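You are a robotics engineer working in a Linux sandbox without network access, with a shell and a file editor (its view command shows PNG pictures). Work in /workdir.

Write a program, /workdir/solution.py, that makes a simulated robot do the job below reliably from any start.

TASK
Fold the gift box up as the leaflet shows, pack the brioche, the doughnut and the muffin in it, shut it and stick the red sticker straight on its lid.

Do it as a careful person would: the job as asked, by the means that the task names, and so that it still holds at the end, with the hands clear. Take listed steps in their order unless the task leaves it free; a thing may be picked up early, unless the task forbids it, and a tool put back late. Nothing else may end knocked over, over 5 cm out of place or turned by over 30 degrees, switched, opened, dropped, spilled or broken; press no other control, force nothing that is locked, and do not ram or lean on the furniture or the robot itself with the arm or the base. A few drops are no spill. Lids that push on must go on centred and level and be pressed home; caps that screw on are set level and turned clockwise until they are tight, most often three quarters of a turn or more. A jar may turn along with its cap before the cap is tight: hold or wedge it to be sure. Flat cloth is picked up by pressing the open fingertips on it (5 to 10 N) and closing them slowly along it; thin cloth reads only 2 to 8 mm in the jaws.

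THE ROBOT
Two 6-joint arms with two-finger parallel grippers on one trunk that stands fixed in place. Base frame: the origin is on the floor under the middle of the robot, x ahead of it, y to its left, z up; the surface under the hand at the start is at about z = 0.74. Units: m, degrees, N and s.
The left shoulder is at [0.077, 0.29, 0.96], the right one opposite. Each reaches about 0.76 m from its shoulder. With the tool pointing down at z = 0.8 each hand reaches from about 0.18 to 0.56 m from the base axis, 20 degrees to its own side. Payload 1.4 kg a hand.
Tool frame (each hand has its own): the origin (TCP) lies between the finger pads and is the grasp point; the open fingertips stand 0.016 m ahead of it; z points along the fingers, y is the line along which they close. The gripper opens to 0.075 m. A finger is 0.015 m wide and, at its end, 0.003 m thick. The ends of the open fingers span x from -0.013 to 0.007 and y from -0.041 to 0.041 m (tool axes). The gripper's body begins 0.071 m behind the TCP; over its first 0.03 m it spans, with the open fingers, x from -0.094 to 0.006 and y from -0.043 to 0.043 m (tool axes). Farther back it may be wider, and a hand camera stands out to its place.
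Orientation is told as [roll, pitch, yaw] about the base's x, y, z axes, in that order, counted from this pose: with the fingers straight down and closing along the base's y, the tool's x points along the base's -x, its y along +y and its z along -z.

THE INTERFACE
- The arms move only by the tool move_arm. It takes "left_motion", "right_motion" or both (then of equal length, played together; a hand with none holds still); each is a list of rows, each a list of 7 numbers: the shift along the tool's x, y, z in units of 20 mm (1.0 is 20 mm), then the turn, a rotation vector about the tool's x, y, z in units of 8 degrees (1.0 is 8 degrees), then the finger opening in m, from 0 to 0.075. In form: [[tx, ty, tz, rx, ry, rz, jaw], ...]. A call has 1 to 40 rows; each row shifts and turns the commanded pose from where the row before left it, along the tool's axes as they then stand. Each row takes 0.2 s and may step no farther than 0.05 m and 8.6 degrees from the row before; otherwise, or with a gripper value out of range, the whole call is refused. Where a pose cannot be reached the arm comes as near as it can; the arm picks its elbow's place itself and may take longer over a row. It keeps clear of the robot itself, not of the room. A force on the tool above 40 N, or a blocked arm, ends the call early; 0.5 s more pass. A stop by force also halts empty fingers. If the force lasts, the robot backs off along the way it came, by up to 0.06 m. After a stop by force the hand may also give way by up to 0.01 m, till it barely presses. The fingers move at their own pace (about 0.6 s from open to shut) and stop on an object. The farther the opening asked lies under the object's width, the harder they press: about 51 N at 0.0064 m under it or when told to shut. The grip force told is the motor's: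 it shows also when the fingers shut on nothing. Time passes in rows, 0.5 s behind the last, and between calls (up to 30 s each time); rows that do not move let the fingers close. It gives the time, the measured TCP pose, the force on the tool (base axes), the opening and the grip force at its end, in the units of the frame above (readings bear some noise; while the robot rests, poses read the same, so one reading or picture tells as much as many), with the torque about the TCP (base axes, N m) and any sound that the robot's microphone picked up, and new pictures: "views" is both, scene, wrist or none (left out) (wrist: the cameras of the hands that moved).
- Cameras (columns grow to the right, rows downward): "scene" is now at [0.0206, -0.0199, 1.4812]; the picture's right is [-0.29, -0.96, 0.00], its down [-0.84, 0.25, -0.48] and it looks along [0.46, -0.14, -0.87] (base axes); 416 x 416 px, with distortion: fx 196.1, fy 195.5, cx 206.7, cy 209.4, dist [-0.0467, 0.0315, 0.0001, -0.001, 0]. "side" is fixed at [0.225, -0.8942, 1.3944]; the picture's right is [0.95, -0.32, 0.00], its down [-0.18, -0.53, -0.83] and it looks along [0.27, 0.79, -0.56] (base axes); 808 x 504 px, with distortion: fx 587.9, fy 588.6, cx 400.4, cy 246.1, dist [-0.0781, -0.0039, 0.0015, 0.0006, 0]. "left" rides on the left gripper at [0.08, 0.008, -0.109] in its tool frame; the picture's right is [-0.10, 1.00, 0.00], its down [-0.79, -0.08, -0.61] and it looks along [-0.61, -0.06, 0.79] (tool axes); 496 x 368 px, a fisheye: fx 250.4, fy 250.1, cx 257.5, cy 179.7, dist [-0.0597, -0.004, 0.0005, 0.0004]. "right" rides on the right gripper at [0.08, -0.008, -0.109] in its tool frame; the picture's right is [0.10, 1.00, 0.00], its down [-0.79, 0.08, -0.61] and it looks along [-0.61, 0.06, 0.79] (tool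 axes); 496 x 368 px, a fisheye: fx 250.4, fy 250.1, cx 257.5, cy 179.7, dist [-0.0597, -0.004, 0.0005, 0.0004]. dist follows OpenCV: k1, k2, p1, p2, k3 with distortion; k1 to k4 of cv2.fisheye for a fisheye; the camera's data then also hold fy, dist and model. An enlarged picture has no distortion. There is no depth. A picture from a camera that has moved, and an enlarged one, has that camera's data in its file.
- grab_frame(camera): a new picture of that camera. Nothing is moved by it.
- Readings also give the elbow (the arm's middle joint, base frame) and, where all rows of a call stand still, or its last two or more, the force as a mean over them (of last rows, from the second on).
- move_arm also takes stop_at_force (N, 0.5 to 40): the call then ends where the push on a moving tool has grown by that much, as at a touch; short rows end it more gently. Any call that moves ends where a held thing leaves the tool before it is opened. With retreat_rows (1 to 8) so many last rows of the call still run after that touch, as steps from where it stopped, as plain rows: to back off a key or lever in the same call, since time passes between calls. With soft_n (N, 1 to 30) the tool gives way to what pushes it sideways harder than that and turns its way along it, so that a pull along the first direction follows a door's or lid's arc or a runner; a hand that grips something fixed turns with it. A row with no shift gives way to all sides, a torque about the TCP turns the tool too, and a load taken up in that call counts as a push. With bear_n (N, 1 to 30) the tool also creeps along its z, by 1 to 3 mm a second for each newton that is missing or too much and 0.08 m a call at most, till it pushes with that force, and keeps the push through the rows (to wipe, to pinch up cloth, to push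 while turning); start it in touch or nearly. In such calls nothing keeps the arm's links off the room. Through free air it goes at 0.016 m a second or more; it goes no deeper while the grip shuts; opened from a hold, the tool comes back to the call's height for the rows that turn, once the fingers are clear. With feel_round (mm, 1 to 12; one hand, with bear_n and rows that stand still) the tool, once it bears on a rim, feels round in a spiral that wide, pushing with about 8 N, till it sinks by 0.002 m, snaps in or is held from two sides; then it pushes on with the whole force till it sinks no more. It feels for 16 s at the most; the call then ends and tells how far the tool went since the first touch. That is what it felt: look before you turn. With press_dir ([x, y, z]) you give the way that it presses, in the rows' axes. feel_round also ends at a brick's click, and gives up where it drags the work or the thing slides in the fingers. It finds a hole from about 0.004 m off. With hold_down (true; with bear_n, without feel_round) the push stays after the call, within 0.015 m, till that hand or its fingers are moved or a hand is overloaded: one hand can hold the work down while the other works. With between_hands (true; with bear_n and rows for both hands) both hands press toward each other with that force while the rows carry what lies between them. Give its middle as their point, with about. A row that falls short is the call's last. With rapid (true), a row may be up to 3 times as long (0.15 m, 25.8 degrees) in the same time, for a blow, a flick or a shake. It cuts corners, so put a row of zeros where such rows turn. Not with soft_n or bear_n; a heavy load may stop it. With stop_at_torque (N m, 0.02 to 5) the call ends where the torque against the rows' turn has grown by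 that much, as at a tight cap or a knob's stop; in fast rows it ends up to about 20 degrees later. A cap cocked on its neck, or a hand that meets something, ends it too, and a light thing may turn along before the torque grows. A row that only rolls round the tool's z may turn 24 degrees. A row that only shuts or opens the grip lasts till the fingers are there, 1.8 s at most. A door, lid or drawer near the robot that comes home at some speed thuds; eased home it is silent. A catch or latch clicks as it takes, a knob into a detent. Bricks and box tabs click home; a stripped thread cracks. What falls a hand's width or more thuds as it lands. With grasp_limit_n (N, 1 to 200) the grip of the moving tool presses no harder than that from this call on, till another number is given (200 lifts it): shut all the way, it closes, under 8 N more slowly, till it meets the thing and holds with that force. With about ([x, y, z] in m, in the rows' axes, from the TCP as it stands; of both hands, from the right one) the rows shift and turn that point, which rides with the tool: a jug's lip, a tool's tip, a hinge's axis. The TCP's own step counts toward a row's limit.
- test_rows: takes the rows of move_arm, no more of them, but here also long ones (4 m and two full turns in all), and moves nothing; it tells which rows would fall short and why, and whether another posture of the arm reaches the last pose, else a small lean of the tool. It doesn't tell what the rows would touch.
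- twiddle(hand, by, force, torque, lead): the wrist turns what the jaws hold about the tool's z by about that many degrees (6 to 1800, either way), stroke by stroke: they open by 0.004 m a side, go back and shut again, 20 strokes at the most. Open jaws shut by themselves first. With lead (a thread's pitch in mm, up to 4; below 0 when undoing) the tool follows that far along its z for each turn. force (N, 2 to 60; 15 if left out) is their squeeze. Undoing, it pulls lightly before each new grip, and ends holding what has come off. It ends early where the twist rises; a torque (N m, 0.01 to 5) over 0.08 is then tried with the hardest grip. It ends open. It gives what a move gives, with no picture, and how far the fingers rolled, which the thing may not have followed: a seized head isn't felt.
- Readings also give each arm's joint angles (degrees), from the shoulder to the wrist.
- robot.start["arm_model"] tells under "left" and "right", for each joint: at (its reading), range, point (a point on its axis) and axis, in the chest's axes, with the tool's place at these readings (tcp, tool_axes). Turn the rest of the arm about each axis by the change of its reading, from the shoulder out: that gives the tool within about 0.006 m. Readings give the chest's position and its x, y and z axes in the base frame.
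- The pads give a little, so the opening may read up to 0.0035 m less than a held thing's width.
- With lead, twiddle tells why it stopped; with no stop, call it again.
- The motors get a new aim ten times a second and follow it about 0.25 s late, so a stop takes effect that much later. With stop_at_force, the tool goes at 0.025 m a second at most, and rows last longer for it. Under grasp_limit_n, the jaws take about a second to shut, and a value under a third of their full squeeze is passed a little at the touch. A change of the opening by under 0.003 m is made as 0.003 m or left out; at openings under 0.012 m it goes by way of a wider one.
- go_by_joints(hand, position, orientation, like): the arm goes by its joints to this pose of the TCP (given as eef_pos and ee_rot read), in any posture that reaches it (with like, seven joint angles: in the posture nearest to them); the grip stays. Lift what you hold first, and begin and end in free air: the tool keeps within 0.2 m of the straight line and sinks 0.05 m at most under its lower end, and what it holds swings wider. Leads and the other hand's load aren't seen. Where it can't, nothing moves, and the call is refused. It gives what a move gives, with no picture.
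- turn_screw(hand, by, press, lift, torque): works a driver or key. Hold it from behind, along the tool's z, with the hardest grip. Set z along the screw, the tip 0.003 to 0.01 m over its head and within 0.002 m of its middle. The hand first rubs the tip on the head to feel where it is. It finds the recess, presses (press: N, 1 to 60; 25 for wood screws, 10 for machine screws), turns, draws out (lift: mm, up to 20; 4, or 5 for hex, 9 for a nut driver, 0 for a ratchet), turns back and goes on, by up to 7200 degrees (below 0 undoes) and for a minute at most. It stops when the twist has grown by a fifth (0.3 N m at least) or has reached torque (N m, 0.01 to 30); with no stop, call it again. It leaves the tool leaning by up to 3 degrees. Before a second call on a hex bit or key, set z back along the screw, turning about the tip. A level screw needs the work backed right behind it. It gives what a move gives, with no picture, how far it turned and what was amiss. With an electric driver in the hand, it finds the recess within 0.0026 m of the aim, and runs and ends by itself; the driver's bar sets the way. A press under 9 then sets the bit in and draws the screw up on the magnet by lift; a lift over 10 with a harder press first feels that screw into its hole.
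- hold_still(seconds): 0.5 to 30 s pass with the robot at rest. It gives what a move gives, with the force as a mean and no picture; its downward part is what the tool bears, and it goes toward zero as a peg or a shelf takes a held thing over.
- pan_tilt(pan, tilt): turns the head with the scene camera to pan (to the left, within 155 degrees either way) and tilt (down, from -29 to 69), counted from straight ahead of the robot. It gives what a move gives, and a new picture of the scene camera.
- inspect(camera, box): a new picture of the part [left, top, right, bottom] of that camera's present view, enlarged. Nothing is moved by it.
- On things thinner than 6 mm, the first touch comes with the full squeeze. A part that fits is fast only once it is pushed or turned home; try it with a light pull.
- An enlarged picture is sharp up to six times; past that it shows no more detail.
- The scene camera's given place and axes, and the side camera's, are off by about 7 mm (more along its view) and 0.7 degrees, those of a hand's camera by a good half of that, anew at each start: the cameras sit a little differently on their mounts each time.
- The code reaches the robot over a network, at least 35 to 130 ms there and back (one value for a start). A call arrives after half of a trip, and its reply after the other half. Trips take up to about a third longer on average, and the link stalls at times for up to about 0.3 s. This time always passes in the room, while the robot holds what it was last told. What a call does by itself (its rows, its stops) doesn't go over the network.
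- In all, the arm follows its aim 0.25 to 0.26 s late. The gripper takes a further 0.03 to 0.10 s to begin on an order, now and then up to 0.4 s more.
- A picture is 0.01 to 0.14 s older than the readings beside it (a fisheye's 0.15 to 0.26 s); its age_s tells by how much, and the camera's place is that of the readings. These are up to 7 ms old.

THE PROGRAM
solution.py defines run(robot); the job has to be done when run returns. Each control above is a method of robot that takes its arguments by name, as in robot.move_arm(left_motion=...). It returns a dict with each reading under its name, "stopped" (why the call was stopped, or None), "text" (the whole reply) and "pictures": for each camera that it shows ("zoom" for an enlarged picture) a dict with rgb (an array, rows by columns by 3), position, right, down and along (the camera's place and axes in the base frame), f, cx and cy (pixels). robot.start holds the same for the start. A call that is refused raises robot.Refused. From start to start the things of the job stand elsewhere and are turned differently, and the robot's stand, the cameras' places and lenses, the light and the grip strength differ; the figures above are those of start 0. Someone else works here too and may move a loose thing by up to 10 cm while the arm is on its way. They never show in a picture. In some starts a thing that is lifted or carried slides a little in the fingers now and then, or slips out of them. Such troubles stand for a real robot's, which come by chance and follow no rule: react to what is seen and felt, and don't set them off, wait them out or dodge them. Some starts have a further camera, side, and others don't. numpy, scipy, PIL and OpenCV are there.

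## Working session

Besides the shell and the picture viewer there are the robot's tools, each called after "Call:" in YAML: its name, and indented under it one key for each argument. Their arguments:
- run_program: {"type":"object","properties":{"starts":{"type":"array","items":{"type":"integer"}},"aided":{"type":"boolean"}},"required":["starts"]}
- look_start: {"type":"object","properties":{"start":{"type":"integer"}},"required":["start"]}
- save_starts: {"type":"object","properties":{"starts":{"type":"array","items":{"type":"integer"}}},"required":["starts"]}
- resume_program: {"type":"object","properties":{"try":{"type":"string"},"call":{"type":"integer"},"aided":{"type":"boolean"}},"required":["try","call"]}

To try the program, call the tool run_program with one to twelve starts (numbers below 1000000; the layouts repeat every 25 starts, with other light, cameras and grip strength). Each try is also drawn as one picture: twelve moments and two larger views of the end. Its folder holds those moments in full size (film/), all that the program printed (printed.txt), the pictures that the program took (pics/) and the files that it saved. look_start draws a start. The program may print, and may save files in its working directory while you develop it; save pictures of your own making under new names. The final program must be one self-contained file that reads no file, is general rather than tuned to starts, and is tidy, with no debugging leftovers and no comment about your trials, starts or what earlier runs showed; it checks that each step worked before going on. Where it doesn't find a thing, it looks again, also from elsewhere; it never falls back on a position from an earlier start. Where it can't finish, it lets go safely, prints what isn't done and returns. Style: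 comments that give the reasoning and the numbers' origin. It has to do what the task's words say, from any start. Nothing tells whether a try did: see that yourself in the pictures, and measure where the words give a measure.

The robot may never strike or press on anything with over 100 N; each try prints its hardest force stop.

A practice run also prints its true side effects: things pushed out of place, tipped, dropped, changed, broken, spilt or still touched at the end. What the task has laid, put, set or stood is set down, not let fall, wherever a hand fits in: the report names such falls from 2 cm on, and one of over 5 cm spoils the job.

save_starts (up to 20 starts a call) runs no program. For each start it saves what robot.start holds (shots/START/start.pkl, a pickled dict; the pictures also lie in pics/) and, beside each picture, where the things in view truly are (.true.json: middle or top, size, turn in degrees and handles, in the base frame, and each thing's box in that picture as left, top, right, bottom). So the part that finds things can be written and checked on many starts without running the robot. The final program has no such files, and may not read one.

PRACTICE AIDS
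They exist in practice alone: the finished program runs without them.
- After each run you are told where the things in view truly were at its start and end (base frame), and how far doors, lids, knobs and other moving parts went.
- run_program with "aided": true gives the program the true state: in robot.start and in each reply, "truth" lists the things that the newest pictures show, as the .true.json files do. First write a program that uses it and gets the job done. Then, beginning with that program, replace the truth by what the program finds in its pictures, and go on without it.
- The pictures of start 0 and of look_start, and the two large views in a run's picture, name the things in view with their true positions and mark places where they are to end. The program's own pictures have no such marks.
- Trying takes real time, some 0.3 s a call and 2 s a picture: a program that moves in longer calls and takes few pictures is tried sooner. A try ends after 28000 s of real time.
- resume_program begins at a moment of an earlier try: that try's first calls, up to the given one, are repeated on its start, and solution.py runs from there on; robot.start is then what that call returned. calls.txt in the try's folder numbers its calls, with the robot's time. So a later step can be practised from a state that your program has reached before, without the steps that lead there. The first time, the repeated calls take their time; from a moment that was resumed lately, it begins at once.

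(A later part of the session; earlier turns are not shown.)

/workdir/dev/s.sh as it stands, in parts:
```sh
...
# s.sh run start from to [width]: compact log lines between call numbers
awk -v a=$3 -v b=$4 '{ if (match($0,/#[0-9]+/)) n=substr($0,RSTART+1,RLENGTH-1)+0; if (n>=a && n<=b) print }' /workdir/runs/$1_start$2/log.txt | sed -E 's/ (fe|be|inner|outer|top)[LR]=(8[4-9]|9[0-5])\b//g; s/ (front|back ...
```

```bash
cd /workdir; cat src/f_sides.py
```

```text
# ---------------------------------------------------------------- the ears and the side walls

def ear_aim(box, side, wall, angle, off=5, force=0):
    """Shut fingers on the outside of an ear, 34 mm from its crease. At the back ear the hand leans
    out round the lid's wing, and then away from the lid."""
    name, end = f"{wall}_ear{SIDE_NAME[side]}", 1 if wall == "back" else -1
    height = np.interp(angle, (40, 130), (30, 15))
    tip, onward = (box.on(name, end * (52 + height), 147.5 * side, lift, **{name: angle}) for lift in (-off, 1 - off))
    if wall == "back":
        R = leaning(side, np.interp(angle, (40, 110), (38, 20)), np.interp(angle, (10, 100), (0, -23)))
    else:
        R = leaning(side, 22, np.interp(angle, (60, 145), (-12, 4)))
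    return aim(box, tip, R, 0, 0, force * (onward - tip))


def nudge_aim(box, side, back, off=5):
    """Shut fingers behind the top of the open lid."""
    return aim(box, box.on("tuck", 238, 70 * side, -off, back=back, lid=0, tuck=0), leaning(side, 35, -5, 1), 0)


def flap_aim(box, side, v, z, lean, jaw=0, push=(0, 0, 0)):
    """The outer fingertip at a place beside the box, with the jaws across the side wall."""
    R = rot(U, -side * lean) @ rot(V, -25) @ tool(W, V)
    return aim(box, (-15, v * side, z), R, jaw, side, vec(*push) * (1, side, 1))


class Sides(Walls):
    def fold_ear(self, hand, wall):
        box, side, holder = self.box, hand.side, self.hands[-hand.side]
        name, held = f"{wall}_ear{SIDE_NAME[side]}", holder.goal
        if wall == "front":
            # On a wall that leans in, the ear would dig into the base.
            holder.move(held.carried(box, box.turned(V, (-52, 0, 0), -5)).pushing(-18 * W))
            box.angles["front"] = 82
        self.approach(hand, ear_aim(box, side, wall, 0, 16), 0.04, back=(50, 95))
        hand.move(ear_aim(box, side, wall, 0, 16))
        hand.settle()
        goals = []
        for angle in np.linspace(10, 150, 11):
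            if wall == "back":
                # The push on the back ear first draws its wall upright and in the end leans it back.
                box.angles["back"] = np.interp(angle, (10, 40, 100, 150), (78, 86, 86, 80))
            goals.append(ear_aim(box, side, wall, angle, force=0.5 + angle / 120))
        hand.move(*goals, step=0.012)
        hand.settle()
        self.wait(4)
        self.note(name, hand)
        stuck = hand.catch_up() > 0.015
        hand.lag = np.zeros(6)
        hand.move(*[ear_aim(box, side, wall, angle) for angle in (130, 110, 90, 70)], step=0.015)
        self.move({hand: [hand.goal.backed(0.05)], holder: [held]})
        box.angles.update({name: 40 if stuck else 86, "front": 87})
        self.park(hand)
        self.survey(back=(50, 95), **{name: (0, 66 if stuck else 100)})

    def draw_lid(self, hand):
        """The lid's weight has opened the back wall, whose ear would then prop up the side's top."""
        box, side = self.box, hand.side
        start = nudge_aim(box, side, box.angles["back"], 22)
        self.approach(hand, start, 0.04)
        hand.move(start, *[nudge_aim(box, side, k) for k in (85, 92, 96)], step=0.012)
        self.note("drawn", hand)
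        hand.move(nudge_aim(box, side, 83, 12), nudge_aim(box, side, 83, 12).backed(0.04), step=0.012)
        box.angles.update(back=83, lid=6)

    def lift_flap(self, hand):
        """The holder tilts the box, so that a finger gets under the flap and can raise it."""
        box, side, holder = self.box, hand.side, self.hands[-hand.side]
        at = lambda *args: flap_aim(box, side, *args)
        held = holder.goal
        self.approach(hand, at(255, 16, 50), 0.02)
        # The box is lifted first; on the table it would turn in the jaws instead of tilting.
        holder.move(held.moved(0.009 * W))
        holder.settle(most=3, tolerance=0.003)
        holder.move(held.carried(box, box.turned(U, (0, -116 * side, 0), 7 * side)).moved(0.002 * W))
        holder.settle(most=3, tolerance=0.002)
        hand.move(at(255, 14, 50))
        hand.settle()
        self.note("tilted", holder)
        hand.move(at(200, 14, 50), step=0.015)
        holder.lag = np.zeros(6)
        holder.move(*[held.backed(0)] * 3, held.pushing(-18 * W))
        self.note("under", hand)
        hand.move(at(180, 34, 50), at(174, 38, 50, 48), step=0.008)

    def roll_side(self, hand):
        """One finger raises the outer wall, while the other one curls the rest over the ears."""
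        s, at = SIDE_NAME[hand.side], lambda *args: flap_aim(self.box, hand.side, *args)
        if self.box.angles["outer" + s] < 35:
            self.lift_flap(hand)
        else:
            self.approach(hand, at(175, 30, 52, 48))
            hand.move(at(175, 30, 52, 48))
            hand.settle()
        hand.move(at(151, 42, 52, 48), step=0.008)
        self.note("up", hand)
        self.box = self.box.folded({"outer" + s: 51})
        if self.glance(**{"outer" + s: (0, 66)}) and self.box.angles["outer" + s] < 15:
            raise Trouble(f"the {hand.name} hand did not get under the flap")
        # This is how the flap comes to rest, should it be let go before its tabs are home.
        self.box = self.box.folded({"outer" + s: 51})
        hand.move(at(120, 42, 52, 48, (0, -2, 0)), step=0.008)
        hand.move(*[at(119, 42, lean, 40 + lean / 6, (0, -1.5, -1)) for lean in (38, 25, 12, 0)], degrees=4)
        hand.settle()
        self.note("over", hand)
        hand.move(at(118, 38, 0, 32), at(118, 30, 0, 26), step=0.005)

    def lock_side(self, hand):
        """Squeezes the inner wall upright and rocks it inward, till both its tabs have clicked home."""
        at, clicks = lambda *args: flap_aim(self.box, hand.side, *args), self.clicks
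        for squeeze in (30, 50, 50):
            hand.move(at(118, 15, 0, 26), step=0.005)
            self.note("low", hand)
            hand.grip(0, squeeze)
            self.note("squeezed", hand)
            _, v, z = np.abs(hand.tip())
            for lean in range(0, -26, -5):
                goal = at(v - 2, z, lean, 0, (0, 0, -8))
                if self.clicks < clicks + 2 and (lean > -15 or self.beside(hand, goal) > 0.008):
                    hand.move(goal, step=0.01)
                    self.note(f"rocked {lean}", hand)
            hand.move(hand.goal.backed(0))
            hand.grip(14)
            hand.move(at(118, z, 0, 20), step=0.005)
            if self.clicks >= clicks + 2:
                break
        hand.grip(26)
        hand.move(hand.goal.moved(0.07 * W))

    def side_aims(self, side):
        """The aims for the back ear, for the front ear, and for the side wall."""
        upright = self.shape(back=85)
        ears = [[ear_aim(upright, side, wall, 0, 16).backed(0.04)] + [ear_aim(upright, side, wall, angle) for angle in (0, 80, 150)]
                for wall in ("back", "front")]
        wall = [flap_aim(upright, side, *place) for place in ((272, 28, 50), (255, 14, 50), (120, 42, 50))]
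        wall.append(flap_aim(upright, side, 117, 17, -18, 0, (0, 0, -8)))
        return [[(side, goal, hold_aim(upright, -side)) for goal in goals] for goals in (*ears, wall)]

    def clamp(self, holder, aims, *later):
        """Holds the box down at a place for the aims; if it can, at one that suits the later aims too."""
        shape, together = self.shape(back=85), sum(later, aims)
        if self.station(shape, [*together, (holder.side, hold_aim(shape, holder.side))])[1] < 9:
            aims = together
        self.move_box(holder, shape, aims)
        holder.move(holder.goal.pushing(-18 * W))
        self.survey(back=(50, 95))

    def build_side(self, hand):
        side, holder, s = hand.side, self.hands[-hand.side], SIDE_NAME[hand.side]
        aims = self.side_aims(side)
        for stage, wall in [(0, "back"), (1, "front")] * 2:
            if self.box.angles[f"{wall}_ear{s}"] < 70:
                self.clamp(holder, *aims[stage:])
                self.fold_ear(hand, wall)
        if min(self.box.angles["back_ear" + s], self.box.angles["front_ear" + s]) < 50:
            raise Trouble(f"the {hand.name} ears do not stay folded")
        if self.box.angles["back"] < 83:
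            start = nudge_aim(self.shape(), side, self.box.angles["back"], 22)
            self.clamp(holder, [(side, start), (side, start.backed(0.04))], aims[2])
            self.draw_lid(hand)
        self.clamp(holder, aims[2])
        self.roll_side(hand)
        self.lock_side(hand)
        self.note("rest", hand)
        self.park(hand)
        self.box = self.box.folded({"front": 89, "back": 88, "lid": 0, **{name + s: 90 for name in ("outer", "front_ear", "back_ear")}})
        # Only the tabs keep the wall upright.
        self.survey(**{"outer" + s: (0, 93)})
        if self.box.angles["outer" + s] <= 76:
            raise Trouble(f"the {hand.name} side does not click home")
        self.box.angles["outer" + s] = 90

    def build_sides(self):
        self.survey(**{"outer" + s: (0, 93) for s in SIDE_NAME.values() if self.box.angles["outer" + s] <= 76})
        self.find_pastries()
        # The side with more room comes first; without its flap, the box can be moved away from what crowds the other.
        for side in sorted(self.hands, key=lambda side: self.station(self.shape(back=85), self.side_aims(side)[2])[1]):
            if self.box.angles["outer" + SIDE_NAME[side]] <= 76:
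                self.build_side(self.hands[side])
```

```bash
cd /workdir; cat src/c_work.py src/c_station.py
```

```text
# ---------------------------------------------------------------- the robot as a whole

class Worker:
    """Moves the hands, looks, and keeps what is known of the table."""

    def __init__(self, robot):
        self.robot, self.state = robot, robot.start
        self.hands = {side: Hand(self, side) for side in (1, -1)}
        self.clicks = self.jolts = 0
        self.head_mount = np.eye(3), np.zeros(3)
        self.wide = self.box = self.sticker = self.edge = self.left_edge = None
        self.fixed = np.zeros((0, 3))
        # The places of the pastries that stand on the table, and the v of those in the box.
        self.pastries, self.packed = {}, {}

    def call(self, name, **arguments):
        try:
            reply = getattr(self.robot, name)(**arguments)
        except self.robot.Refused as why:
            raise Trouble(f"the robot refused {name}: {why}") from None
        if "left_eef_pos" in reply:
            self.state = reply
        self.clicks += "".join(re.findall(r"heard: (.*)", reply["text"])).count("click")
        return reply

    def wait(self, seconds):
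        self.call("hold_still", seconds=seconds)

    def move(self, goals, step=0.03, degrees=7.5, grip=None):
        """Takes one hand or both through their goals, in step. grip limits the squeeze."""
        before = {hand: (hand.command, hand.jaw, hand.goal) for hand in goals}
        rows, ends = {hand: [] for hand in goals}, []
        try:
            for stage in zip(*goals.values()):
                for hand, goal in zip(goals, stage):
                    rows[hand] += hand.rows_to(goal, step, degrees)
                ends.append(max(map(len, rows.values())))
                for hand in goals:
                    rows[hand] += [[0] * 6 + [hand.jaw]] * (ends[-1] - len(rows[hand]))
        except Trouble:
            for hand in goals:
                hand.command, hand.jaw, hand.goal = before[hand]
            raise
        for hand in goals:
            hand.limit = grip or hand.limit
        for start in range(0, ends[-1], 40):
            row = self.send({hand: rows[hand][start:start + 40] for hand in goals})
            if row is not None:
                stage = np.searchsorted(ends, start + row, "right")
                # A goal that the robot keeps falling just short of is as good as reached.
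                if self.jolts > 2 and all(np.linalg.norm(hand.pose()[0] - path[stage].p) < 0.02 for hand, path in goals.items()):
                    stage, self.jolts = stage + 1, 1
                if stage < len(ends):
                    self.move({hand: path[stage:] for hand, path in goals.items()}, step, degrees)
                return

    def send(self, rows):
        """Plays rows. Returns the row from which they have to be played again, if any."""
        motions = {hand.name + "_motion": np.array(part).tolist() for hand, part in rows.items()}
        reply = self.call("move_arm", grasp_limit_n=max(hand.limit for hand in rows), **motions)
        why = reply["stopped"] or "".join(re.findall(r".*out of reach.*", reply["text"]))
        if not why:
            self.jolts = 0
            return None
        row = int((re.findall(r"row (\d+)", why) or [1])[0]) - 1
        for hand, part in rows.items():
            hand.jaw = part[row][6]
            hand.restart()
        # A panel that slides between the fingers, a jolt to the holding hand, or a small shortfall do no harm.
        self.jolts += 1
        short = [(float(m), float(degrees)) for m, degrees in re.findall(r"short by ([\d.]+) m and ([\d.]+) deg", why)]
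        harmless = "left the tool" in why or not any(f"{hand.name} hand" in why for hand in rows)
        harmless |= bool(short) and all(m < 0.02 and degrees < 10 for m, degrees in short)
        # A stop takes the push off a hand that stood still, too.
        idle = {hand: hand.goal for hand in self.hands.values() if hand not in rows and reply["stopped"]}
        for hand in idle:
            hand.restart()
        if self.jolts > 6 or not harmless:
            raise Trouble(f"an arm stopped: {why}")
        for hand, goal in idle.items():
            hand.move(goal)
        return row

    def obstacles(self):
        ring = [(0.03 * cos(angle), 0.03 * sin(angle), z) for angle in range(0, 360, 45) for z in (-0.015, 0.015)]
        return np.vstack([self.fixed, *(place + ring for place in self.pastries.values())])

    def room(self, hand):
        other = self.hands[-hand.side]
        points = self.obstacles() if self.box is None else np.vstack([self.box.surface(), self.obstacles()])
        return Room(points, arm_balls(other.side, other.q(), other.jaw))

    def beside(self, hand, goal):
        """The gap between the arms, with one hand at a goal."""
        arm = arm_balls(hand.side, joints(hand.side, goal.p, goal.R), goal.jaw)
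        return arms_apart(arm, self.room(hand).balls)[HAND_BALLS:].min()

    def park(self, hand, swing=0):
        """Takes a hand out of the other's way, and out of the head camera's; swing turns it farther out."""
        shoulder, R = vec(0.06, 0.3 * hand.side, 0.98), rot(W, swing * hand.side)
        goal = Aim(shoulder + R @ vec(0.22, 0.12 * hand.side, swing / 1500), R @ tool(W - 0.3 * U, V), hand.jaw)
        if np.linalg.norm(hand.goal.p - goal.p) > 0.02:
            hand.travel(goal)

    def release(self):
        """Stops pushing, lets go, and takes both hands clear. Whatever of this fails, the rest is still tried."""
        low = [hand for hand in self.hands.values() if hand.pose()[0][2] < 0.94]
        steps = (lambda hand: hand.move(Aim(*hand.pose(), hand.jaw)),
                 lambda hand: hand.laden or hand.grip(min(75, hand.width() * 1000 + 22)),
                 lambda hand: hand.move(hand.goal.backed(0.03), step=0.01),
                 lambda hand: hand.move(hand.goal.moved(vec(0, 0.01 * hand.side, 0.03)), step=0.015))
        for hand in self.hands.values():
            hand.lag, hand.holding = np.zeros(6), False
        for step, hand in (*product(steps, low), *product([self.park] * 2, self.hands.values())):
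            self.jolts = 0
            with suppress(Trouble):
                step(hand)

    def balls(self):
        """Both arms as balls, to tell what they hide."""
        arms = [arm_balls(side, joints(side, *hand.pose()), hand.width()) for side, hand in self.hands.items()]
        return np.vstack([centres for centres, _ in arms]), np.hstack([radii for _, radii in arms])

    def tool_view(self, hand, crop=None):
        """A picture of the hand's camera, in the tool's axes."""
        if crop is None:
            view = View(self.call("grab_frame", camera=hand.name)["pictures"][hand.name])
        else:
            view = View(self.call("inspect", camera=hand.name, box=[int(n) for n in crop])["pictures"]["zoom"])
        p, R = hand.reading()
        return view.move(R.T, -R.T @ p)

    def hand_view(self, hand):
        p, R = hand.pose()
        return self.tool_view(hand).move(*hand.mount).move(R, p)

    def head_view(self, centre, half):
        """An enlarged picture of the head camera, which shows so many m round a place."""
        size = np.clip(half * self.wide.focal[0] / np.linalg.norm(centre - self.wide.p), 35, 200)
        middle = np.clip(self.wide.project(centre), size, len(self.wide.rgb) - 1 - size)
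        crop = [int(n) for n in (*middle - size, *middle + size)]
        return View(self.call("inspect", camera="scene", box=crop)["pictures"]["zoom"]).move(*self.head_mount)

    def calibrate(self, hand):
        """Finds from the open fingertips, dark over the bright card, how the camera sits on the hand."""
        # The corner of each fingertip that stands out in the picture, in the tool's axes.
        tips = np.array([(0.0055, k * (hand.width() / 2 + 0.0015), 0.016) for k in (-1, 1)])
        column, row = self.tool_view(hand).project(tips.mean(0))
        view = self.tool_view(hand, (column - 100, row - 74, column + 100, row + 74))
        grey = cv2.GaussianBlur(view.rgb.max(2).astype(np.float32), (0, 0), 0.8)
        size, found = int(0.016 * view.focal[0] / 0.15), []
        for column, row in np.round(view.project(tips)).astype(int):
            left, top = max(0, column - size), max(0, row - size)
            patch = grey[top:row + int(1.5 * size), left:column + size]
            bright, dark = np.percentile(patch[:size // 3], 30), np.percentile(patch[-size // 2:], 15)
            finger = (patch < min((bright + dark) / 2, 1.5 * dark + 15)).astype(np.uint8)
            count, labels, stats, _ = cv2.connectedComponentsWithStats(finger)
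            if count < 2:
                return
            rows, columns = np.nonzero(labels == 1 + np.argmax(stats[1:, 4]))
            found.append((left + columns[rows < rows.min() + size / 14].mean(), top + rows.min() - 0.5))
        rays, gap = view.rays(found), tips[1] - tips[0]
        normal = unit(np.cross(*rays))
        seen_gap = unit(gap - normal * (gap @ normal)) * np.linalg.norm(gap)
        depth = np.linalg.lstsq(np.c_[-rays[0], rays[1]], seen_gap, rcond=None)[0][0]
        R = turn(np.cross(unit(seen_gap), unit(gap)))
        place = tips[0] - R @ (depth * rays[0])
        self.note(f"mount {hand.name} {(place - view.p) * 1000} {np.degrees(rotvec(R))}")
        if np.linalg.norm(place - view.p) < 0.018:
            hand.mount, hand.calibrated = (R, place - R @ view.p), True

    def calibrate_hands(self):
        """Calibrates each hand's camera that still needs it, if the hand reaches over the flat blank."""
        for side, hand in self.hands.items():
            goals = []
            for u, v, yaw in product((10, 50, 90), (-25, 0, 25), np.arange(-60, 31, 15) * side):
                R = rot(W, yaw) @ tool(W - 0.2 * U, V)
                # The camera looks past the fingertips at a spot that lies this far beyond them.
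                goals.append(Aim(self.box.world((u, v, 90)) - rot(W, yaw) @ vec(0.07, 0, 0), R, 0.075))
            margins = hand.ease_of(goals, Room(self.obstacles()))
            if not hand.calibrated and margins.max() > 8:
                self.park(self.hands[-side])
                hand.travel(goals[np.argmax(margins)])
                self.calibrate(hand)
                self.look(hand)
                self.park(hand)

    def look(self, hand, **ranges):
        """Corrects where the hand is thought to be, and some hinges, by a picture of the box."""
        view, H = self.hand_view(hand), hand.error_map(hand.q())
        # Friction leaves the arm somewhere else after each move, and the light box is easily nudged.
        doubt = hand.doubt + np.diag(np.r_[[0] * 6, [0.004] * 3, [0.01] * 3]**2)
        before = H @ doubt @ H.T
        box, twist, after, share = match_box(view, self.box, self.balls(), hand.pose()[0], before, ranges)
        self.note_look(hand, view, box, twist, after, share, ranges)
        # Either the box has been moved, which the head camera will show, or the hand is farther off than thought.
        far = np.linalg.norm(twist[:3]) > 2.5 * np.sqrt(np.trace(before[:3, :3]))
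        if share < 0.4 or far and not (share > 0.6 and self.in_place()):
            hand.doubt = doubt
            raise Trouble(f"the {hand.name} camera does not find the box in its place")
        gain = doubt @ H.T @ np.linalg.inv(before)
        hand.error = hand.error - gain @ twist
        hand.doubt = doubt - gain @ (before - after[:6, :6]) @ gain.T
        self.box.angles.update({name: box.angles[name] for name in ranges})

    def in_place(self):
        """Whether the head camera sees the box where it is thought to be."""
        thought = self.box
        found = self.glance()
        seen, self.box = self.box, thought
        return found and np.abs(seen.surface() - thought.surface()).max() < 0.007

    def approach(self, hand, goal, short=0.03, **ranges):
        """Travels to just short of the goal, and checks there where the hand truly is."""
        hand.travel(goal.backed(short))
        self.look(hand, **ranges)

    def glance(self, margin=0.05, search=False, **ranges):
        """Finds the box, and some hinges, with the head camera. Tells whether that worked."""
        surface = self.box.surface()
        centre = (surface.min(0) + surface.max(0)) / 2
        view, balls = self.head_view(centre, np.abs(surface - centre).max() + margin), self.balls()
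        guesses = [self.box]
        if search:
            changes = [{}] + [{name: angle} for name, span in ranges.items() for angle in np.linspace(*span, 4)]
            guesses = search_box(view, list(map(self.box.folded, changes)), balls, range(-70, 71, 5), 0.18)[:4]
        doubt = np.diag(vec(0.012, 0.012, 0.001, 0.004, 0.004, 0.06)**2)
        for guess in guesses:
            box, _, after, share = match_box(view, guess, balls, guess.p, doubt, ranges)
            self.note_survey(view, box, after, share, ranges)
            if share > 0.65 and (np.sqrt(np.diag(after)[[0, 1, 5]]) < (0.0012, 0.0012, 0.008)).all():
                angles = self.box.folded({name: box.angles[name] for name in ranges}).angles
                # The fit may have the box a little above or below the table, along the line of sight.
                place = view.p + (box.p - view.p) * (TABLE - view.p[2]) / (box.p[2] - view.p[2])
                self.box = Box(rot(W, heading(box.R)), place, angles)
                return True
        return False

    def survey(self, **ranges):
        """Glances at the box; if need be, again with the free hands out of the way, and then all round."""
        if self.glance(**ranges):
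            return
        for hand in self.hands.values():
            if not hand.holding:
                self.park(hand)
        if not self.glance(0.1, **ranges) and not self.glance(0.15, True, **ranges):
            raise Trouble("the head camera does not find the box")

    def find_blank(self):
        """The first sight of the blank. As it lies flat on the table, it also shows how the camera sits."""
        self.head_mount, balls = (np.eye(3), np.zeros(3)), self.balls()
        middle = Box(np.eye(3), vec(0.4, 0, TABLE))
        box = search_box(self.head_view(middle.p, 0.55), [middle], balls, range(-180, 180, 6), 0.3)[0]
        view = self.head_view(box.world((50, 0, 0)), 0.3)
        box, _, _, share = match_box(view, box, balls, view.p, np.diag(vec(0.02, 0.02, 0.009, 0.01, 0.01, 0.08)**2), {})
        if share < 0.6:
            raise Trouble("the head camera does not find the blank")
        R = turn(np.cross(box.R[:, 2], W))
        place = view.p + R @ (box.p - view.p)
        self.head_mount = R, view.p - R @ view.p + (TABLE - place[2]) * W
        self.box = Box(rot(W, heading(R @ box.R)), vec(*place[:2], TABLE))

    def file_pastry(self, view, name, near, half, balls):
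        """Looks for a pastry in a picture, and keeps where it is, on the table or in the box."""
        def possible(points):
            return (points[:, 0] > self.edge) & (points[:, 1] < self.left_edge) & ~hidden(view.p, points, balls)

        place, score = find_pastry(view, name, near, half, possible)
        u, v, _ = self.box.local(place)
        self.note_pastry(view, name, place, score)
        if score > 0.4 and self.box.angles["back"] > 60 and abs(u) < 50 and abs(v) < 110:
            self.packed[name] = v
        elif score > 0.4:
            self.pastries[name] = place

    def find_pastries(self):
        for hand in self.hands.values():
            if not hand.holding:
                self.park(hand)
        known, self.pastries, self.packed = self.pastries, {}, {}
        centre = vec(self.edge + 0.2, self.left_edge - 0.3, TABLE + 0.024)
        for half in (0.33, 0.55):
            view = self.head_view(centre, half)
            for name in self.missing():
                self.file_pastry(view, name, centre, half, self.balls())
            if not self.missing():
                return
        # An arm or the open lid may hide a pastry; the hand's camera checks its place before it is taken.
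        self.pastries.update({name: known[name] for name in self.missing() & known.keys()})

    def missing(self):
        return PASTRIES.keys() - self.pastries.keys() - self.packed.keys()

    def search_pastries(self):
        """Looks with the left hand's camera for the pastries that the head camera has lost."""
        hand = self.hands[1]
        for x, y in product((0.14, 0.3), (0.15, 0.35)):
            spot = vec(self.edge + x, self.left_edge - y, TABLE + 0.022)
            goal = Aim(spot + vec(-0.08, 0, 0.21), tool(W - 0.5 * U, V), hand.jaw)
            if self.missing() and hand.ease_of([goal], self.room(hand))[0] > 0:
                hand.travel(goal)
                view = self.hand_view(hand)
                for name in self.missing():
                    self.file_pastry(view, name, spot, 0.16, self.balls())
        self.park(hand)

    def find_sticker(self):
        """The sticker lies level on its feeder, 75 mm above the table. The right arm may hide it."""
        centre = vec(0.4, -0.38, TABLE + 0.075)
        self.park(self.hands[1])
        for swing in (0, 55, -70):
            self.park(self.hands[-1], swing)
            frame = search_sticker(self.head_view(centre, 0.25), centre, 0.3)
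            if frame is not None:
                frame, share = fit_sticker(self.head_view(frame.p, 0.1), frame, self.balls(), (0.005, 0.005, 0.002), (1, 1, 4))
                if share > 0.7 and not hidden(self.wide.p, frame.world(sticker_outline()[0]), self.balls()).any():
                    self.sticker = Box(rot(W, heading(frame.R)), frame.p)
                    return
        raise Trouble("the head camera does not find the sticker")

    def get_bearings(self):
        self.wide = View(self.call("pan_tilt", pan=0, tilt=64)["pictures"]["scene"])
        for hand in self.hands.values():
            self.park(hand)
        self.find_blank()
        whole = lambda: (self.head_view(vec(0.48, -0.05, TABLE), 0.9), self.balls())
        sights = [whole()]
        self.edge, self.left_edge, leaflets = map_table(sights[0][0])
        self.fixed = leaflets
        self.find_pastries()
        self.search_pastries()
        if self.missing():
            raise Trouble("not found: " + ", ".join(self.missing()))
        self.find_sticker()
        self.park(self.hands[-1], 55)
        sights.append(whole())
        # The feeder reaches 110 mm beyond the sticker.
        feeder = self.sticker.world(np.mgrid[-35:111:14.5, -60:61:15, -75:1:25].reshape(3, -1).T)
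        self.fixed = np.vstack([leaflets, feeder, map_clutter(sights, self.sticker, self.edge)])
        self.note_map(sights)
        self.calibrate_hands()


# ---------------------------------------------------------------- where on the table to work

ORIGIN = Box(np.eye(3), vec(0, 0, TABLE))


def footprint(shape):
    """Some points of a box that stands at the origin, in m from there."""
    Rs, ts = placed_frames(shape)
    edges = np.einsum("nij,nj->ni", Rs[OWNER], EDGE_AT) + ts[OWNER]
    return np.vstack([edges[::5], shape.surface()[::23]]) - ORIGIN.p


def find_station(box, shape, aims, hands, things, edge):
    """The place for the box, not far from where it is, at which the hands reach all the aims with
    ease, its shape is clear of things, and the table is under it. Shape and aims are those for a
    box at the origin; an aim is a side, its hand's goal, and perhaps where the other hand is
    meanwhile. Returns the place and its cost."""
    x, y, angle = np.mgrid[0.27:0.53:0.012, -0.2:0.201:0.02, -75:76:7.5].reshape(3, -1)
    R = np.concatenate([turn(np.outer(np.radians(angle), W)), box.R[None]])
    p = np.vstack([np.c_[x, y, x * 0 + TABLE], box.p])
    # While the front wall lies flat, a fingertip stands on the table before it.
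    front = -0.12 if max(abs(shape.angles[name]) for name in ("front", "back", "base")) < 20 else -0.06
    corners = p[:, None] + np.einsum("nij,kj->nki", R, [(u, k * v, 0) for u, v in ((-0.06, 0.1), (front, 0.04)) for k in (1, -1)])
    overhang = np.maximum(edge - corners[..., 0].min(1), 0)
    margin, room = np.where(overhang < 0.05, 18.0, -99), Room(things)
    for side, goal, *_ in aims:
        good = margin > -8
        wrench = np.hstack([R[good] @ goal.wrench[:3], R[good] @ goal.wrench[3:]]) if goal.wrench.any() else None
        ease = hands[side].ease(p[good] + R[good] @ (goal.p - ORIGIN.p), R[good] @ goal.R, goal.jaw, room, wrench)
        margin[good] = np.minimum(margin[good], ease)
    R, p, margin, overhang = (a[margin > -8] for a in (R, p, margin, overhang))
    if not len(p):
        return box, np.inf
    points = p[:, None] + np.einsum("nij,kj->nki", R, footprint(shape))
    gap = cKDTree(things[:, :2]).query(points[..., :2], distance_upper_bound=0.03)[0].min(1)
    way = np.linalg.norm(p - box.p, axis=1) + 0.15 * np.linalg.norm(rotvec(R @ box.R.T), axis=1)
    cost = (18 - margin)**2 / 20 + (np.maximum(0.03 - gap, 0) * 1000)**2 / 30 + overhang * 400 + way * 15 + 4 * (way > 1e-6)
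    R, p, cost = (a[np.argsort(cost)[:400]] for a in (R, p, cost))

    def arm(side, goal):
        return arm_balls(side, joints(side, p + R @ (goal.p - ORIGIN.p), R @ goal.R), goal.jaw)

    apart = np.full(len(p), 0.025)
    for side, goal, beside in (entry for entry in aims if len(entry) == 3):
        gaps = arms_apart(arm(side, goal), arm(-side, beside))
        # The gap between the hands themselves is the same at every place.
        gaps[:, :HAND_BALLS, :HAND_BALLS] = 1
        apart = np.minimum(apart, gaps.min((1, 2)))
    cost += (25 - 1000 * apart)**2 / 25
    best = np.argmin(cost)
    return Box(R[best], p[best], box.angles), cost[best]


def same_place(a, b):
    return np.allclose(a.p, b.p) and np.allclose(a.R, b.R)


def route(box, target, shape, things):
    """Places from the box to the target. It turns about its middle, on a bow that keeps it clear of things."""
    points = footprint(shape)
    middle = points.mean(0) * (1, 1, 0)
    start = box.p + box.R @ middle, box.R
    p, R = (np.array(column) for column in zip(start, *between(*start, target.p + target.R @ middle, target.R, 0.014, 4)))
    p = p - R @ middle
    swept, bow = p[:, None] + np.einsum("nij,kj->nki", R, points), np.sin(np.linspace(0, np.pi, len(p)))[:, None]
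    tree = cKDTree(things[:, :2])

    def cost(offset):
        gap = tree.query((swept + (bow * offset)[:, None])[..., :2], distance_upper_bound=0.02)[0].min(1)
        return np.sum(np.maximum(0.02 - gap, 0)**2) * 1e4 + 30 * np.linalg.norm(offset)

    steps = np.arange(-0.06, 0.061, 0.02)
    offset = min((vec(x, y, 0) for x in steps for y in steps), key=cost)
    return [Box(axes, place, box.angles) for axes, place in zip(R, p + bow * offset)]
```

```bash
cd /workdir; cat src/c_hand.py; cat dev/aid.py; cat src/i_job.py
```

```text
# ---------------------------------------------------------------- moving a hand

class Aim:
    """A true pose of the TCP, the opening, and the force and torque that the hand is to exert."""

    def __init__(self, p, R, jaw, wrench=np.zeros(6)):
        self.p, self.R, self.jaw, self.wrench = p, R, jaw, wrench

    def moved(self, shift):
        return Aim(self.p + shift, self.R, self.jaw)

    def backed(self, distance):
        return self.moved(-distance * self.R[:, 2])

    def pushing(self, force):
        return Aim(self.p, self.R, self.jaw, np.r_[force, 0, 0, 0])

    def carried(self, box, moved_box):
        """The same hold on a box that has moved."""
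        R = moved_box.R @ box.R.T
        return Aim(moved_box.p + R @ (self.p - box.p), R @ self.R, self.jaw)

    def opened(self, jaw):
        return Aim(self.p, self.R, jaw, self.wrench)


def fingertip(jaw, finger):
    """The end of the +y or -y finger's inner face (0: midway), in the tool's axes."""
    return vec(0.001, finger * jaw / 2, 0.016)


def aim(box, tip, R, jaw, finger=0, push=(0, 0, 0), at=None):
    """The aim that puts a fingertip at tip and pushes there (or at another point). Places and the
    opening are in mm, the push in N, all in the box's axes."""
    R, force = box.R @ R, box.R @ np.asarray(push, float)
    p = box.world(tip) - R @ fingertip(jaw / 1000, finger)
    lever = box.world(tip if at is None else at) - p
    return Aim(p, R, jaw / 1000, np.r_[force, np.cross(lever, force)])


def between(p0, R0, p1, R1, step, degrees):
    """Evenly spaced poses from the first (left out) to the second."""
    swing = rotvec(R0.T @ R1)
    count = int(max(np.linalg.norm(p1 - p0) / step, np.degrees(np.linalg.norm(swing)) / degrees)) + 1
    return [(p0 + (p1 - p0) * k, R0 @ turn(swing * k)) for k in np.arange(1, count + 1) / count]


class Hand:
    """One arm. It makes up for the soft joints and for the gap between reading and truth."""

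    def __init__(self, job, side):
        self.job, self.side = job, side
        self.name = SIDE_NAME[side][1:]
        self.command = self.reading()
        self.jaw = float(np.clip(self.width(), 0, 0.075))
        self.limit = 200
        self.lag = np.zeros(6)
        # What the camera has shown of the reading's error: six joint offsets, then a shift and turn.
        self.error = np.zeros(12)
        self.doubt = np.diag(np.r_[[0.02] * 3, [0.03] * 3, [0.01] * 3, [0.012] * 3]**2)
        self.mount, self.calibrated = (np.eye(3), np.zeros(3)), False
        # Whether it holds the box, and if it carries a pastry or the sticker, how it took that.
        self.holding, self.laden = False, None
        self.goal = Aim(*self.pose(), self.jaw)

    def value(self, key):
        return self.job.state[f"{self.name}_{key}"]

    def reading(self):
        R = Rotation.from_euler("xyz", self.value("ee_rot"), degrees=True).as_matrix()
        return vec(*self.value("eef_pos")), R @ np.diag([-1, 1, -1])

    def q(self):
        return np.delete(self.value("joint angles"), 2)

    def width(self):
        return self.value("gripper_width")

    def force(self):
        return vec(*self.value("contact_force"))

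    def error_map(self, q):
        return np.hstack([jacobian(self.side, q), np.eye(6)])

    def pose(self):
        p, R = self.reading()
        twist = self.error_map(self.q()) @ self.error
        return p + twist[:3], turn(twist[3:]) @ R

    def tip(self, finger=0):
        """Where a fingertip is, in mm in the box's axes."""
        p, R = self.pose()
        return self.job.box.local(p + R @ fingertip(self.width(), finger))

    def readings(self, p, R):
        """The joint readings at which the tool is truly at these poses."""
        twist = jacobian(self.side, joints(self.side, p, R)) @ self.error[:6] + self.error[6:]
        return joints(self.side, p - twist[..., :3], turn(-twist[..., 3:]) @ R)

    def joints_for(self, p, R):
        q = self.readings(p, R)
        if joint_margin(q) < -18:
            raise Trouble(f"the {self.name} hand cannot reach")
        twist = self.error_map(q) @ self.error
        return within_range(self.side, q, p - twist[:3], turn(-twist[3:]) @ R)

    def ease(self, p, R, jaw, room, wrench=None):
        """The margin, in degrees, with which the hand takes poses. A millimetre of room counts as a
        degree, and the joints' ends count as 4 degrees farther, as so much of a turn is not missed."""
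        q = joints(self.side, p, R)
        margin = joint_margin(q)
        near = margin > -15
        if near.any():
            read = self.readings(p[near], R[near])
            gap = np.minimum(room.clearance(self.side, q[near], jaw), off_plate(self.side, read, jaw)[0])
            if wrench is not None:
                # A command that would meet the plate is refused, even if the hand never gets there.
                gap = np.minimum(gap, off_plate(self.side, read + wind_up(self.side, read, wrench[near]), jaw)[0] + 0.008)
            margin[near] = np.minimum(joint_margin(read) + 4, gap * 1000)
        return margin

    def ease_of(self, goals, room):
        p, R = np.array([goal.p for goal in goals]), np.array([goal.R for goal in goals])
        return self.ease(p, R, max(goal.jaw for goal in goals), room)

    def allowed(self, q):
        """The pose for a posture, held back from the joints' ends and from the plate."""
        q = np.clip(q, JOINT_RANGE[:, 0] + [1, 1, -6, 1, 1, 1], JOINT_RANGE[:, 1] - 1)
        p, R, _ = forward(self.side, q)
        gap, way = off_plate(self.side, q, max(self.jaw, self.width()))
        return p + np.clip(0.001 - gap, 0, 0.015) * unit(way + 1e-9 * U), R

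    def rows_to(self, goal, step, degrees):
        """The rows from the present command to a goal, in a straight line as far as the joints allow."""
        q, poses = self.joints_for(goal.p, goal.R), [self.command]
        for pose in between(*self.command, *self.allowed(q + wind_up(self.side, q, goal.wrench) + self.lag), step, degrees):
            poses += between(*poses[-1], *self.allowed(joints(self.side, *pose)), 0.049, 8.5)
        openings = np.linspace(self.jaw, goal.jaw, len(poses))[1:]
        self.command, self.jaw, self.goal = poses[-1], goal.jaw, goal
        return [[*(p1 - p) @ R / 0.02, *np.degrees(rotvec(R.T @ R1)) / 8, opening]
                for (p, R), (p1, R1), opening in zip(poses, poses[1:], openings)]

    def move(self, *goals, **manner):
        self.job.move({self: goals}, **manner)

    def restart(self):
        """After a call that ended early, the next rows count from where the hand is."""
        self.command, self.lag = self.reading(), np.zeros(6)
        self.goal = Aim(*self.pose(), self.jaw)

    def grip(self, jaw, limit=200):
        """Moves the fingers alone and waits for them; the opening is in mm."""
        goal, self.limit, self.jaw = self.goal.opened(jaw / 1000), limit, jaw / 1000
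        if self.job.send({self: [[0] * 6 + [self.jaw]]}) is not None:
            self.move(goal)
        self.goal = goal
        return self.width() * 1000

    def catch_up(self, held=(), most=1.5):
        """Adds to the coming commands what friction or a load keeps the joints from doing, up to
        so many degrees. What lies along a held direction is left alone. Returns the miss."""
        p = self.pose()[0]
        miss = self.goal.p - p
        for direction in held:
            miss = miss - direction * (direction @ miss)
        self.lag = np.clip(self.lag + self.joints_for(p + miss, self.goal.R) - self.q(), -most, most)
        return np.linalg.norm(miss)

    def settle(self, held=(), most=1.5, tolerance=0.0015, rounds=3):
        for _ in range(rounds):
            if self.catch_up(held, most) < tolerance:
                break
            self.move(self.goal)

    def travel(self, goal):
        """Goes by the joints to a goal in free air, by a detour where something is in the way."""
        self.lag = np.zeros(6)
        start, end = joints(self.side, *self.pose()), joints(self.side, goal.p, goal.R)
        if joint_margin(end) < -18:
            raise Trouble(f"the {self.name} hand cannot reach")
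        room, jaw = self.job.room(self), max(self.jaw, goal.jaw)

        def path(*stops):
            legs = []
            for a, b in zip(stops, stops[1:]):
                legs.append(np.linspace(a, b, int(np.abs(b - a).max() / 4) + 2)[1:])
            return np.vstack(legs)

        def risk(q):
            # Whatever is nearer than 25 mm counts, the more the nearer.
            gap = np.minimum(room.clearance(self.side, q, jaw, TABLE), off_plate(self.side, q, jaw)[0])
            return np.sum(np.maximum(0.025 - gap, 0)**2) * 1e4 + 30 * np.sum(gap < 0.002)

        def vias(q):
            p, R, _ = forward(self.side, q)
            shifts = [vec(x, self.side * y, z) for x in (0, -0.07) for y in (0, 0.08) for z in (0, 0.05, 0.11)]
            postures = [joints(self.side, p + shift, R) for shift in (*shifts, -0.04 * R[:, 2], -0.08 * R[:, 2])]
            return [posture for posture in postures if joint_margin(posture) > -5]

        best = path(start, end)
        cost = risk(best) + 0.05 * len(best)
        if risk(best) > 0.3:
            for a, b in product(vias(start), vias(end)):
                detour = path(start, a, b, end)
                if 0.05 * len(detour) < cost and (total := risk(detour) + 0.05 * len(detour)) < cost:
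                    best, cost = detour, total
        # Rows are thinned out to the longest that the robot takes, with some reserve.
        goals, last = [], self.pose()
        for p, R in zip(*forward(self.side, best)[:2]):
            if np.linalg.norm(p - last[0]) > 0.025 or np.linalg.norm(rotvec(last[1].T @ R)) > 0.07:
                goals.append(Aim(p, R, goal.jaw))
                last = p, R
        self.move(*goals, goal, step=0.048, degrees=8.4)
        # Rows are steps, so one that was lost would spoil all later moves; in free air that shows.
        p, R = self.reading()
        if np.linalg.norm(p - self.command[0]) > 0.02 or np.linalg.norm(rotvec(R.T @ self.command[1])) > 0.09:
            self.job.note(f"HEAL {(p - self.command[0]) * 1000} {np.degrees(rotvec(R.T @ self.command[1]))}")
            self.restart()
            self.move(goal)


class Room:
    """What a hand must keep clear of: points on things, and the balls of the other arm."""

    def __init__(self, points, balls=None):
        self.tree, self.balls = cKDTree(points), balls

    def clearance(self, side, q, jaw, floor=0):
        centres, radii = arm_balls(side, q, jaw)
        gap = np.minimum(self.tree.query(centres, distance_upper_bound=0.08)[0], centres[..., 2] - floor)
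        gap = gap - radii
        if self.balls is not None:
            # The robot refuses to bring its arms within some 15 mm of each other.
            gap = np.minimum(gap, arms_apart((centres, radii), self.balls).min(-1) - 0.015)
        return gap.min(-1)


# ================================================================ development aids
import builtins, pickle, traceback, time
np.set_printoptions(precision=1, suppress=True, linewidth=200)
_LOG = open('log.txt', 'w')
def print(*a, **k):
    builtins.print(*a, **k, file=_LOG); _LOG.flush()
TRUE = {'front': 'front wall', 'back': 'back wall', 'lid': 'lid', 'tuck': 'tuck flap'}
for _s in ('left', 'right'):
    for _k, _n in dict(front_ear='front ear', back_ear='back ear', inner='inner wall', outer='outer wall', top='wall top', wing='lid wing').items():
        TRUE[f'{_k}_{_s}'] = f'{_s} {_n}'
def short(k): return k.replace('_left','L').replace('_right','R').replace('front_ear','fe').replace('back_ear','be')
def brief(angles, least=2.5):
    return ' '.join(f"{short(k)}={v:.0f}" for k, v in angles.items() if abs(v) > least)
def ints(a): return '[' + ' '.join('%d' % x for x in np.round(a)) + ']'
class Stop(Exception): pass
class Aided(Job):
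    first, last, tries, offset = 0, 9, 4, np.zeros(3)
    def __init__(self, robot):
        self.true, self.things, self.count, self.t0 = {}, {}, 0, time.time()
        super().__init__(robot); self.absorb(robot.start)
        if 'side' in robot.start.get('pictures', {}): self.side_camera = robot.start['pictures']['side']
    def absorb(self, reply):
        for t in reply.get('truth', []): self.things[t['name']] = t
        self.true = {k: self.things['gift box ' + n]['now'] for k, n in TRUE.items() if 'gift box ' + n in self.things}
    def call(self, name, **k):
        r = super().call(name, **k); self.absorb(r); self.count += 1
        if r.get('stopped') or 'out of reach' in r['text'] or any(w in r['text'].lower() for w in ('sound', 'click', 'heard', 'thud', 'leant')):
            print(f'#{self.count}   !!', [l[:170] for l in r['text'].split('\n') if not l.startswith(('left_', 'right_', 'chest', 'head', 'clock', 'left joints', 'right joints', 'stops so far', 'truth'))][:3])
        return r
    def true_box(self):
        t = self.things['gift box']
        R, b = rot(W, t['yaw'] + 90), t['tilt'] if t['tilt'] > 8 else 0
        return Box(R, vec(*t['centre'][:2], TABLE) - R[:, 0] * .052 * (1 - cos(b)), {**self.true, 'base': -b, 'back': self.true.get('back', 0) - b})
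    def note(self, tag, h=None, thing=None):
        t = self.things.get('gift box'); s = ''
        if h: s = f'err{ints(self.box.R.T @ (h.pose()[0] - h.goal.p) * 1000)} w={h.width() * 1000:.1f} F{ints(self.box.R.T @ h.force())}'
        if t and h: s += f" box{ints(self.box.local(vec(*t['centre']) + self.offset))} {wrap(t['yaw'] + 90 - heading(self.box.R)):.0f} t{t['tilt']:.0f}"
        if thing == 'pastry' and t: thing = min(PASTRIES, key=lambda n: np.linalg.norm(vec(*self.things[n]['centre']) - h.pose()[0]))
        if thing in self.things:
            o = self.things[thing]; s += f" | {thing[:6]} inhand{ints((vec(*o['centre']) + self.offset - h.pose()[0]) * 1000)} onbox{ints(self.true_box().local(vec(*o['centre'])))} t{o.get('tilt')}"
            if 'yaw' in o: s += f" yaw{wrap(o['yaw'] - t['yaw']):.0f}"
        print(f"#{self.count} {self.state['clock']:.0f}s", tag, s, brief(self.true) if h and not thing else '')
        if h: self.check()
    def keep(self, kind, view, **k):
        data = {n: v for n, v in view.data.items() if n != 'rgb'}; data['png'] = cv2.imencode('.png', view.rgb)[1].tobytes()
        with open('recs.pkl', 'ab') as f: pickle.dump(dict(kind=kind, count=self.count, data=data, p=view.p, R=view.R, balls=self.balls(), box=(self.box.R, self.box.p, dict(self.box.angles)), true=dict(self.true), tbox=self.things.get('gift box'), **k), f)
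    def truly(self, k): return self.true_box().angles[k] if 'gift box' in self.things else 0
    def wrong(self, box, ranges): return ' '.join(f'{short(k)}={box.angles[k]:.0f}({self.truly(k):.0f})' for k in ranges)
    def note_look(self, hand, view, box, twist, after, share, ranges):
        self.keep(hand.name, view, tcp=hand.pose()[0], ranges=ranges)
        if share < .55 or np.abs(twist[:3]).max() > .009 or any(abs(box.angles[k] - self.truly(k)) > 5 for k in ranges):
            print(f'#{self.count}   look {hand.name} share {share:.2f} d', ints(-twist[:3] * 1000), ints(-np.degrees(twist[3:])), 'sd', np.sqrt(np.diag(after)[:3]) * 1000, self.wrong(box, ranges))
    def note_survey(self, view, box, after, share, ranges):
        self.keep('scene', view, ranges=ranges); s = ''; bad = True
        if 'gift box' in self.things:
            T = self.true_box(); place = view.p + (box.p - view.p) * (TABLE - view.p[2]) / (box.p[2] - view.p[2]); d = place - T.p
            s = f'off{ints(d[:2] * 1000)} {wrap(heading(box.R) - heading(T.R)):.1f}'
            bad = np.abs(d - self.offset).max() > .004 or any(abs(box.angles[k] - self.truly(k)) > 5 for k in ranges)
            if share > .65 and np.abs(d).max() < .03: self.offset = d
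        if bad or share < .7: print(f'#{self.count}   survey share {share:.2f} sd', np.sqrt(np.diag(after))[[0, 1, 5]] * 1000, 'moved', ints((box.p - self.box.p) * 1000), s, self.wrong(box, ranges))
    def note_pastry(self, view, name, place, score):
        self.keep(name, view, place=place); d = (place - self.offset - self.things[name]['centre'])[:2] * 1000 if name in self.things else np.zeros(2)
        if score < .7 or np.abs(d).max() > 14: print(f'#{self.count}   {name} score {score:.2f} off{ints(d)}')
    def note_map(self, sights):
        for view, balls in sights: self.keep('map', view, fixed=self.fixed, mballs=balls, edge=self.edge, sticker=(self.sticker.R, self.sticker.p))
        b = self.things.get('brioche'); s = self.things.get('red sticker')
        if b and s: print(f"   edge {self.edge:.3f}({b['centre'][0] - .095:.2f}) left {self.left_edge:.3f}({b['centre'][1] + .105:.2f}) sticker off{ints((self.sticker.p - s['centre']) * 1000)} {wrap(heading(self.sticker.R) - s['yaw'] - 90):.0f}")
    def note_step(self, done, what, attempt):
        self.done = done; self.check(); print(f'== #{self.count} {self.state["clock"]:.0f}s real {time.time() - self.t0:.0f}s STEP {done} {what} try {attempt}')
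        if done > self.last or attempt >= self.tries: raise Stop()
    def note_trouble(self):
        print('   at', ' < '.join(f'{f.name}:{f.lineno}' for f in traceback.extract_tb(__import__('sys').exc_info()[2])[:0:-1]), brief(self.true)); self.check()
        if self.box is not None and self.wide is not None: self.keep('trouble', self.head_view(self.box.world((30, 0, 30)), .28)); self.side()
    def side(self, half=0.25):
        if hasattr(self, 'side_camera'):
            v = View(self.side_camera); P = self.box.world((20, 0, 50)); c, r = v.project(P); d = half * v.focal[0] / np.linalg.norm(P - v.p)
            self.call('inspect', camera='side', box=[int(max(0, c - d)), int(max(0, r - .62 * d)), int(min(807, c + d)), int(min(503, r + .62 * d))])
    def check(self):
        d = {k: v for k, v in self.__dict__.items() if k not in ('robot', 'hands', 't0')}
        d['state'] = {k: v for k, v in self.state.items() if k != 'pictures'}
        def pack(v):
            if isinstance(v, View): return ('@View', dict(v.__dict__, data={**v.data, 'rgb': None}, rgb=[0] * len(v.rgb)))
            return ('@' + type(v).__name__, v.__dict__) if isinstance(v, (Aim, Box)) else v
        d = {k: pack(v) for k, v in d.items()}
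        if 'side_camera' in d: d['side_camera'] = {**d['side_camera'], 'rgb': None}
        hands = {s: {k: pack(v) for k, v in h.__dict__.items() if k != 'job'} for s, h in self.hands.items()}
        pickle.dump((d, hands), open(f'ck_{self.count}.pkl', 'wb'))
    def restore(self, run, count):
        def unpack(v):
            if isinstance(v, tuple) and len(v) == 2 and isinstance(v[0], str) and v[0][0] == '@':
                o = object.__new__(globals()[v[0][1:]]); o.__dict__.update(v[1]); return o
            return v
        d, hands = pickle.load(open(f'/workdir/runs/{run}/ck_{count}.pkl', 'rb'))
        self.__dict__.update({k: unpack(v) for k, v in d.items() if k not in ('first', 'last', 'tries')})
        for s, h in hands.items(): self.hands[s].__dict__.update({k: unpack(v) for k, v in h.items()})
    def go_on(self):
        for name in ('get_bearings', 'raise_front', 'raise_back', 'build_sides', 'pack_pastries', 'bend_wings', 'shut')[:self.done]: setattr(type(self), name, lambda self: None)
        self.work()
def run(robot):
    j = Aided(robot)
    try: experiment(j, j.hands[1], j.hands[-1])
    except Stop: pass
    except Exception: print('CRASH', ' < '.join(f'{f.name}:{f.lineno}' for f in traceback.extract_tb(__import__('sys').exc_info()[2])[:0:-1]), traceback.format_exc().strip().split('\n')[-1])
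    print(f'== END #{j.count} {j.state["clock"]:.0f}s real {time.time() - j.t0:.0f}s', brief(j.true))


# ---------------------------------------------------------------- the job

class Job(Labeller):
    def work(self):
        """Does the steps in their order. Each looks for itself at what is still to do, so it can be tried again."""
        steps = [("find the things", self.get_bearings), ("raise the front wall", self.raise_front),
                 ("raise the back wall", self.raise_back), ("build the side walls", self.build_sides),
                 ("pack the pastries", self.pack_pastries), ("bend the lid's wings", self.bend_wings),
                 ("shut the lid", self.shut), ("stick the sticker on", self.label)]
        for done, (what, step) in enumerate(steps):
            for attempt in range(6):
                self.note_step(done, what, attempt)
                try:
                    step()
                    break
                except Trouble as why:
                    print(f"Trying to {what}: {why}.")
                    self.note_trouble()
                    self.release()
            else:
                print("Not done: " + "; ".join(what for what, _ in steps[done:]) + ".")
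                return
        print("Done.")


def run(robot):
    Job(robot).work()
```

```bash
cd /workdir; for s in 1 6 7 8 13 15 3 11 17 22; do echo "--- $s"; grep -E ' (drawn|tilted|over|low|squeezed|rocked -[12][05]|rest) |click' runs/075_start$s/log.txt | head -${N:-16} | sed -E 's/ (fe|be)[LR]=(0)\b//g; s/ err\[[^]]*\]//; s/ F\[[^]]*\]//; s/ box\[[^]]*\] -?[0-9]+//; s/^#([0-9]+) [0-9]+s/\1/; s/.*heard: /   /; s/ t0//; s/ +/ /g' | cut -c1-150 | awk '{print} /rest/{n++} n>=1{exit}'; done
```

```text
--- 1
259 rest -19 46 w=74.9 t15 front=62 back=15
--- 6
171 rest -35 52 w=74.6 t35 front=52 back=35
--- 7
135 rest -37 47 w=74.8 t37 front=48 back=37
--- 8
155 rest -32 56 w=74.8 t33 front=54 back=33
--- 13
157 rest -35 36 w=74.4 t35 front=52 back=35
--- 15
148 rest -31 33 w=74.5 t31 front=55 back=32
--- 3
252 rest -33 53 w=74.9 t35 front=52 back=35
--- 11
166 rest -37 33 w=74.8 t37 front=33 back=37
--- 17
191 rest -33 54 w=75.0 t34 front=54 back=34
--- 22
242 rest -35 53 w=74.6 t36 front=53 back=36
```

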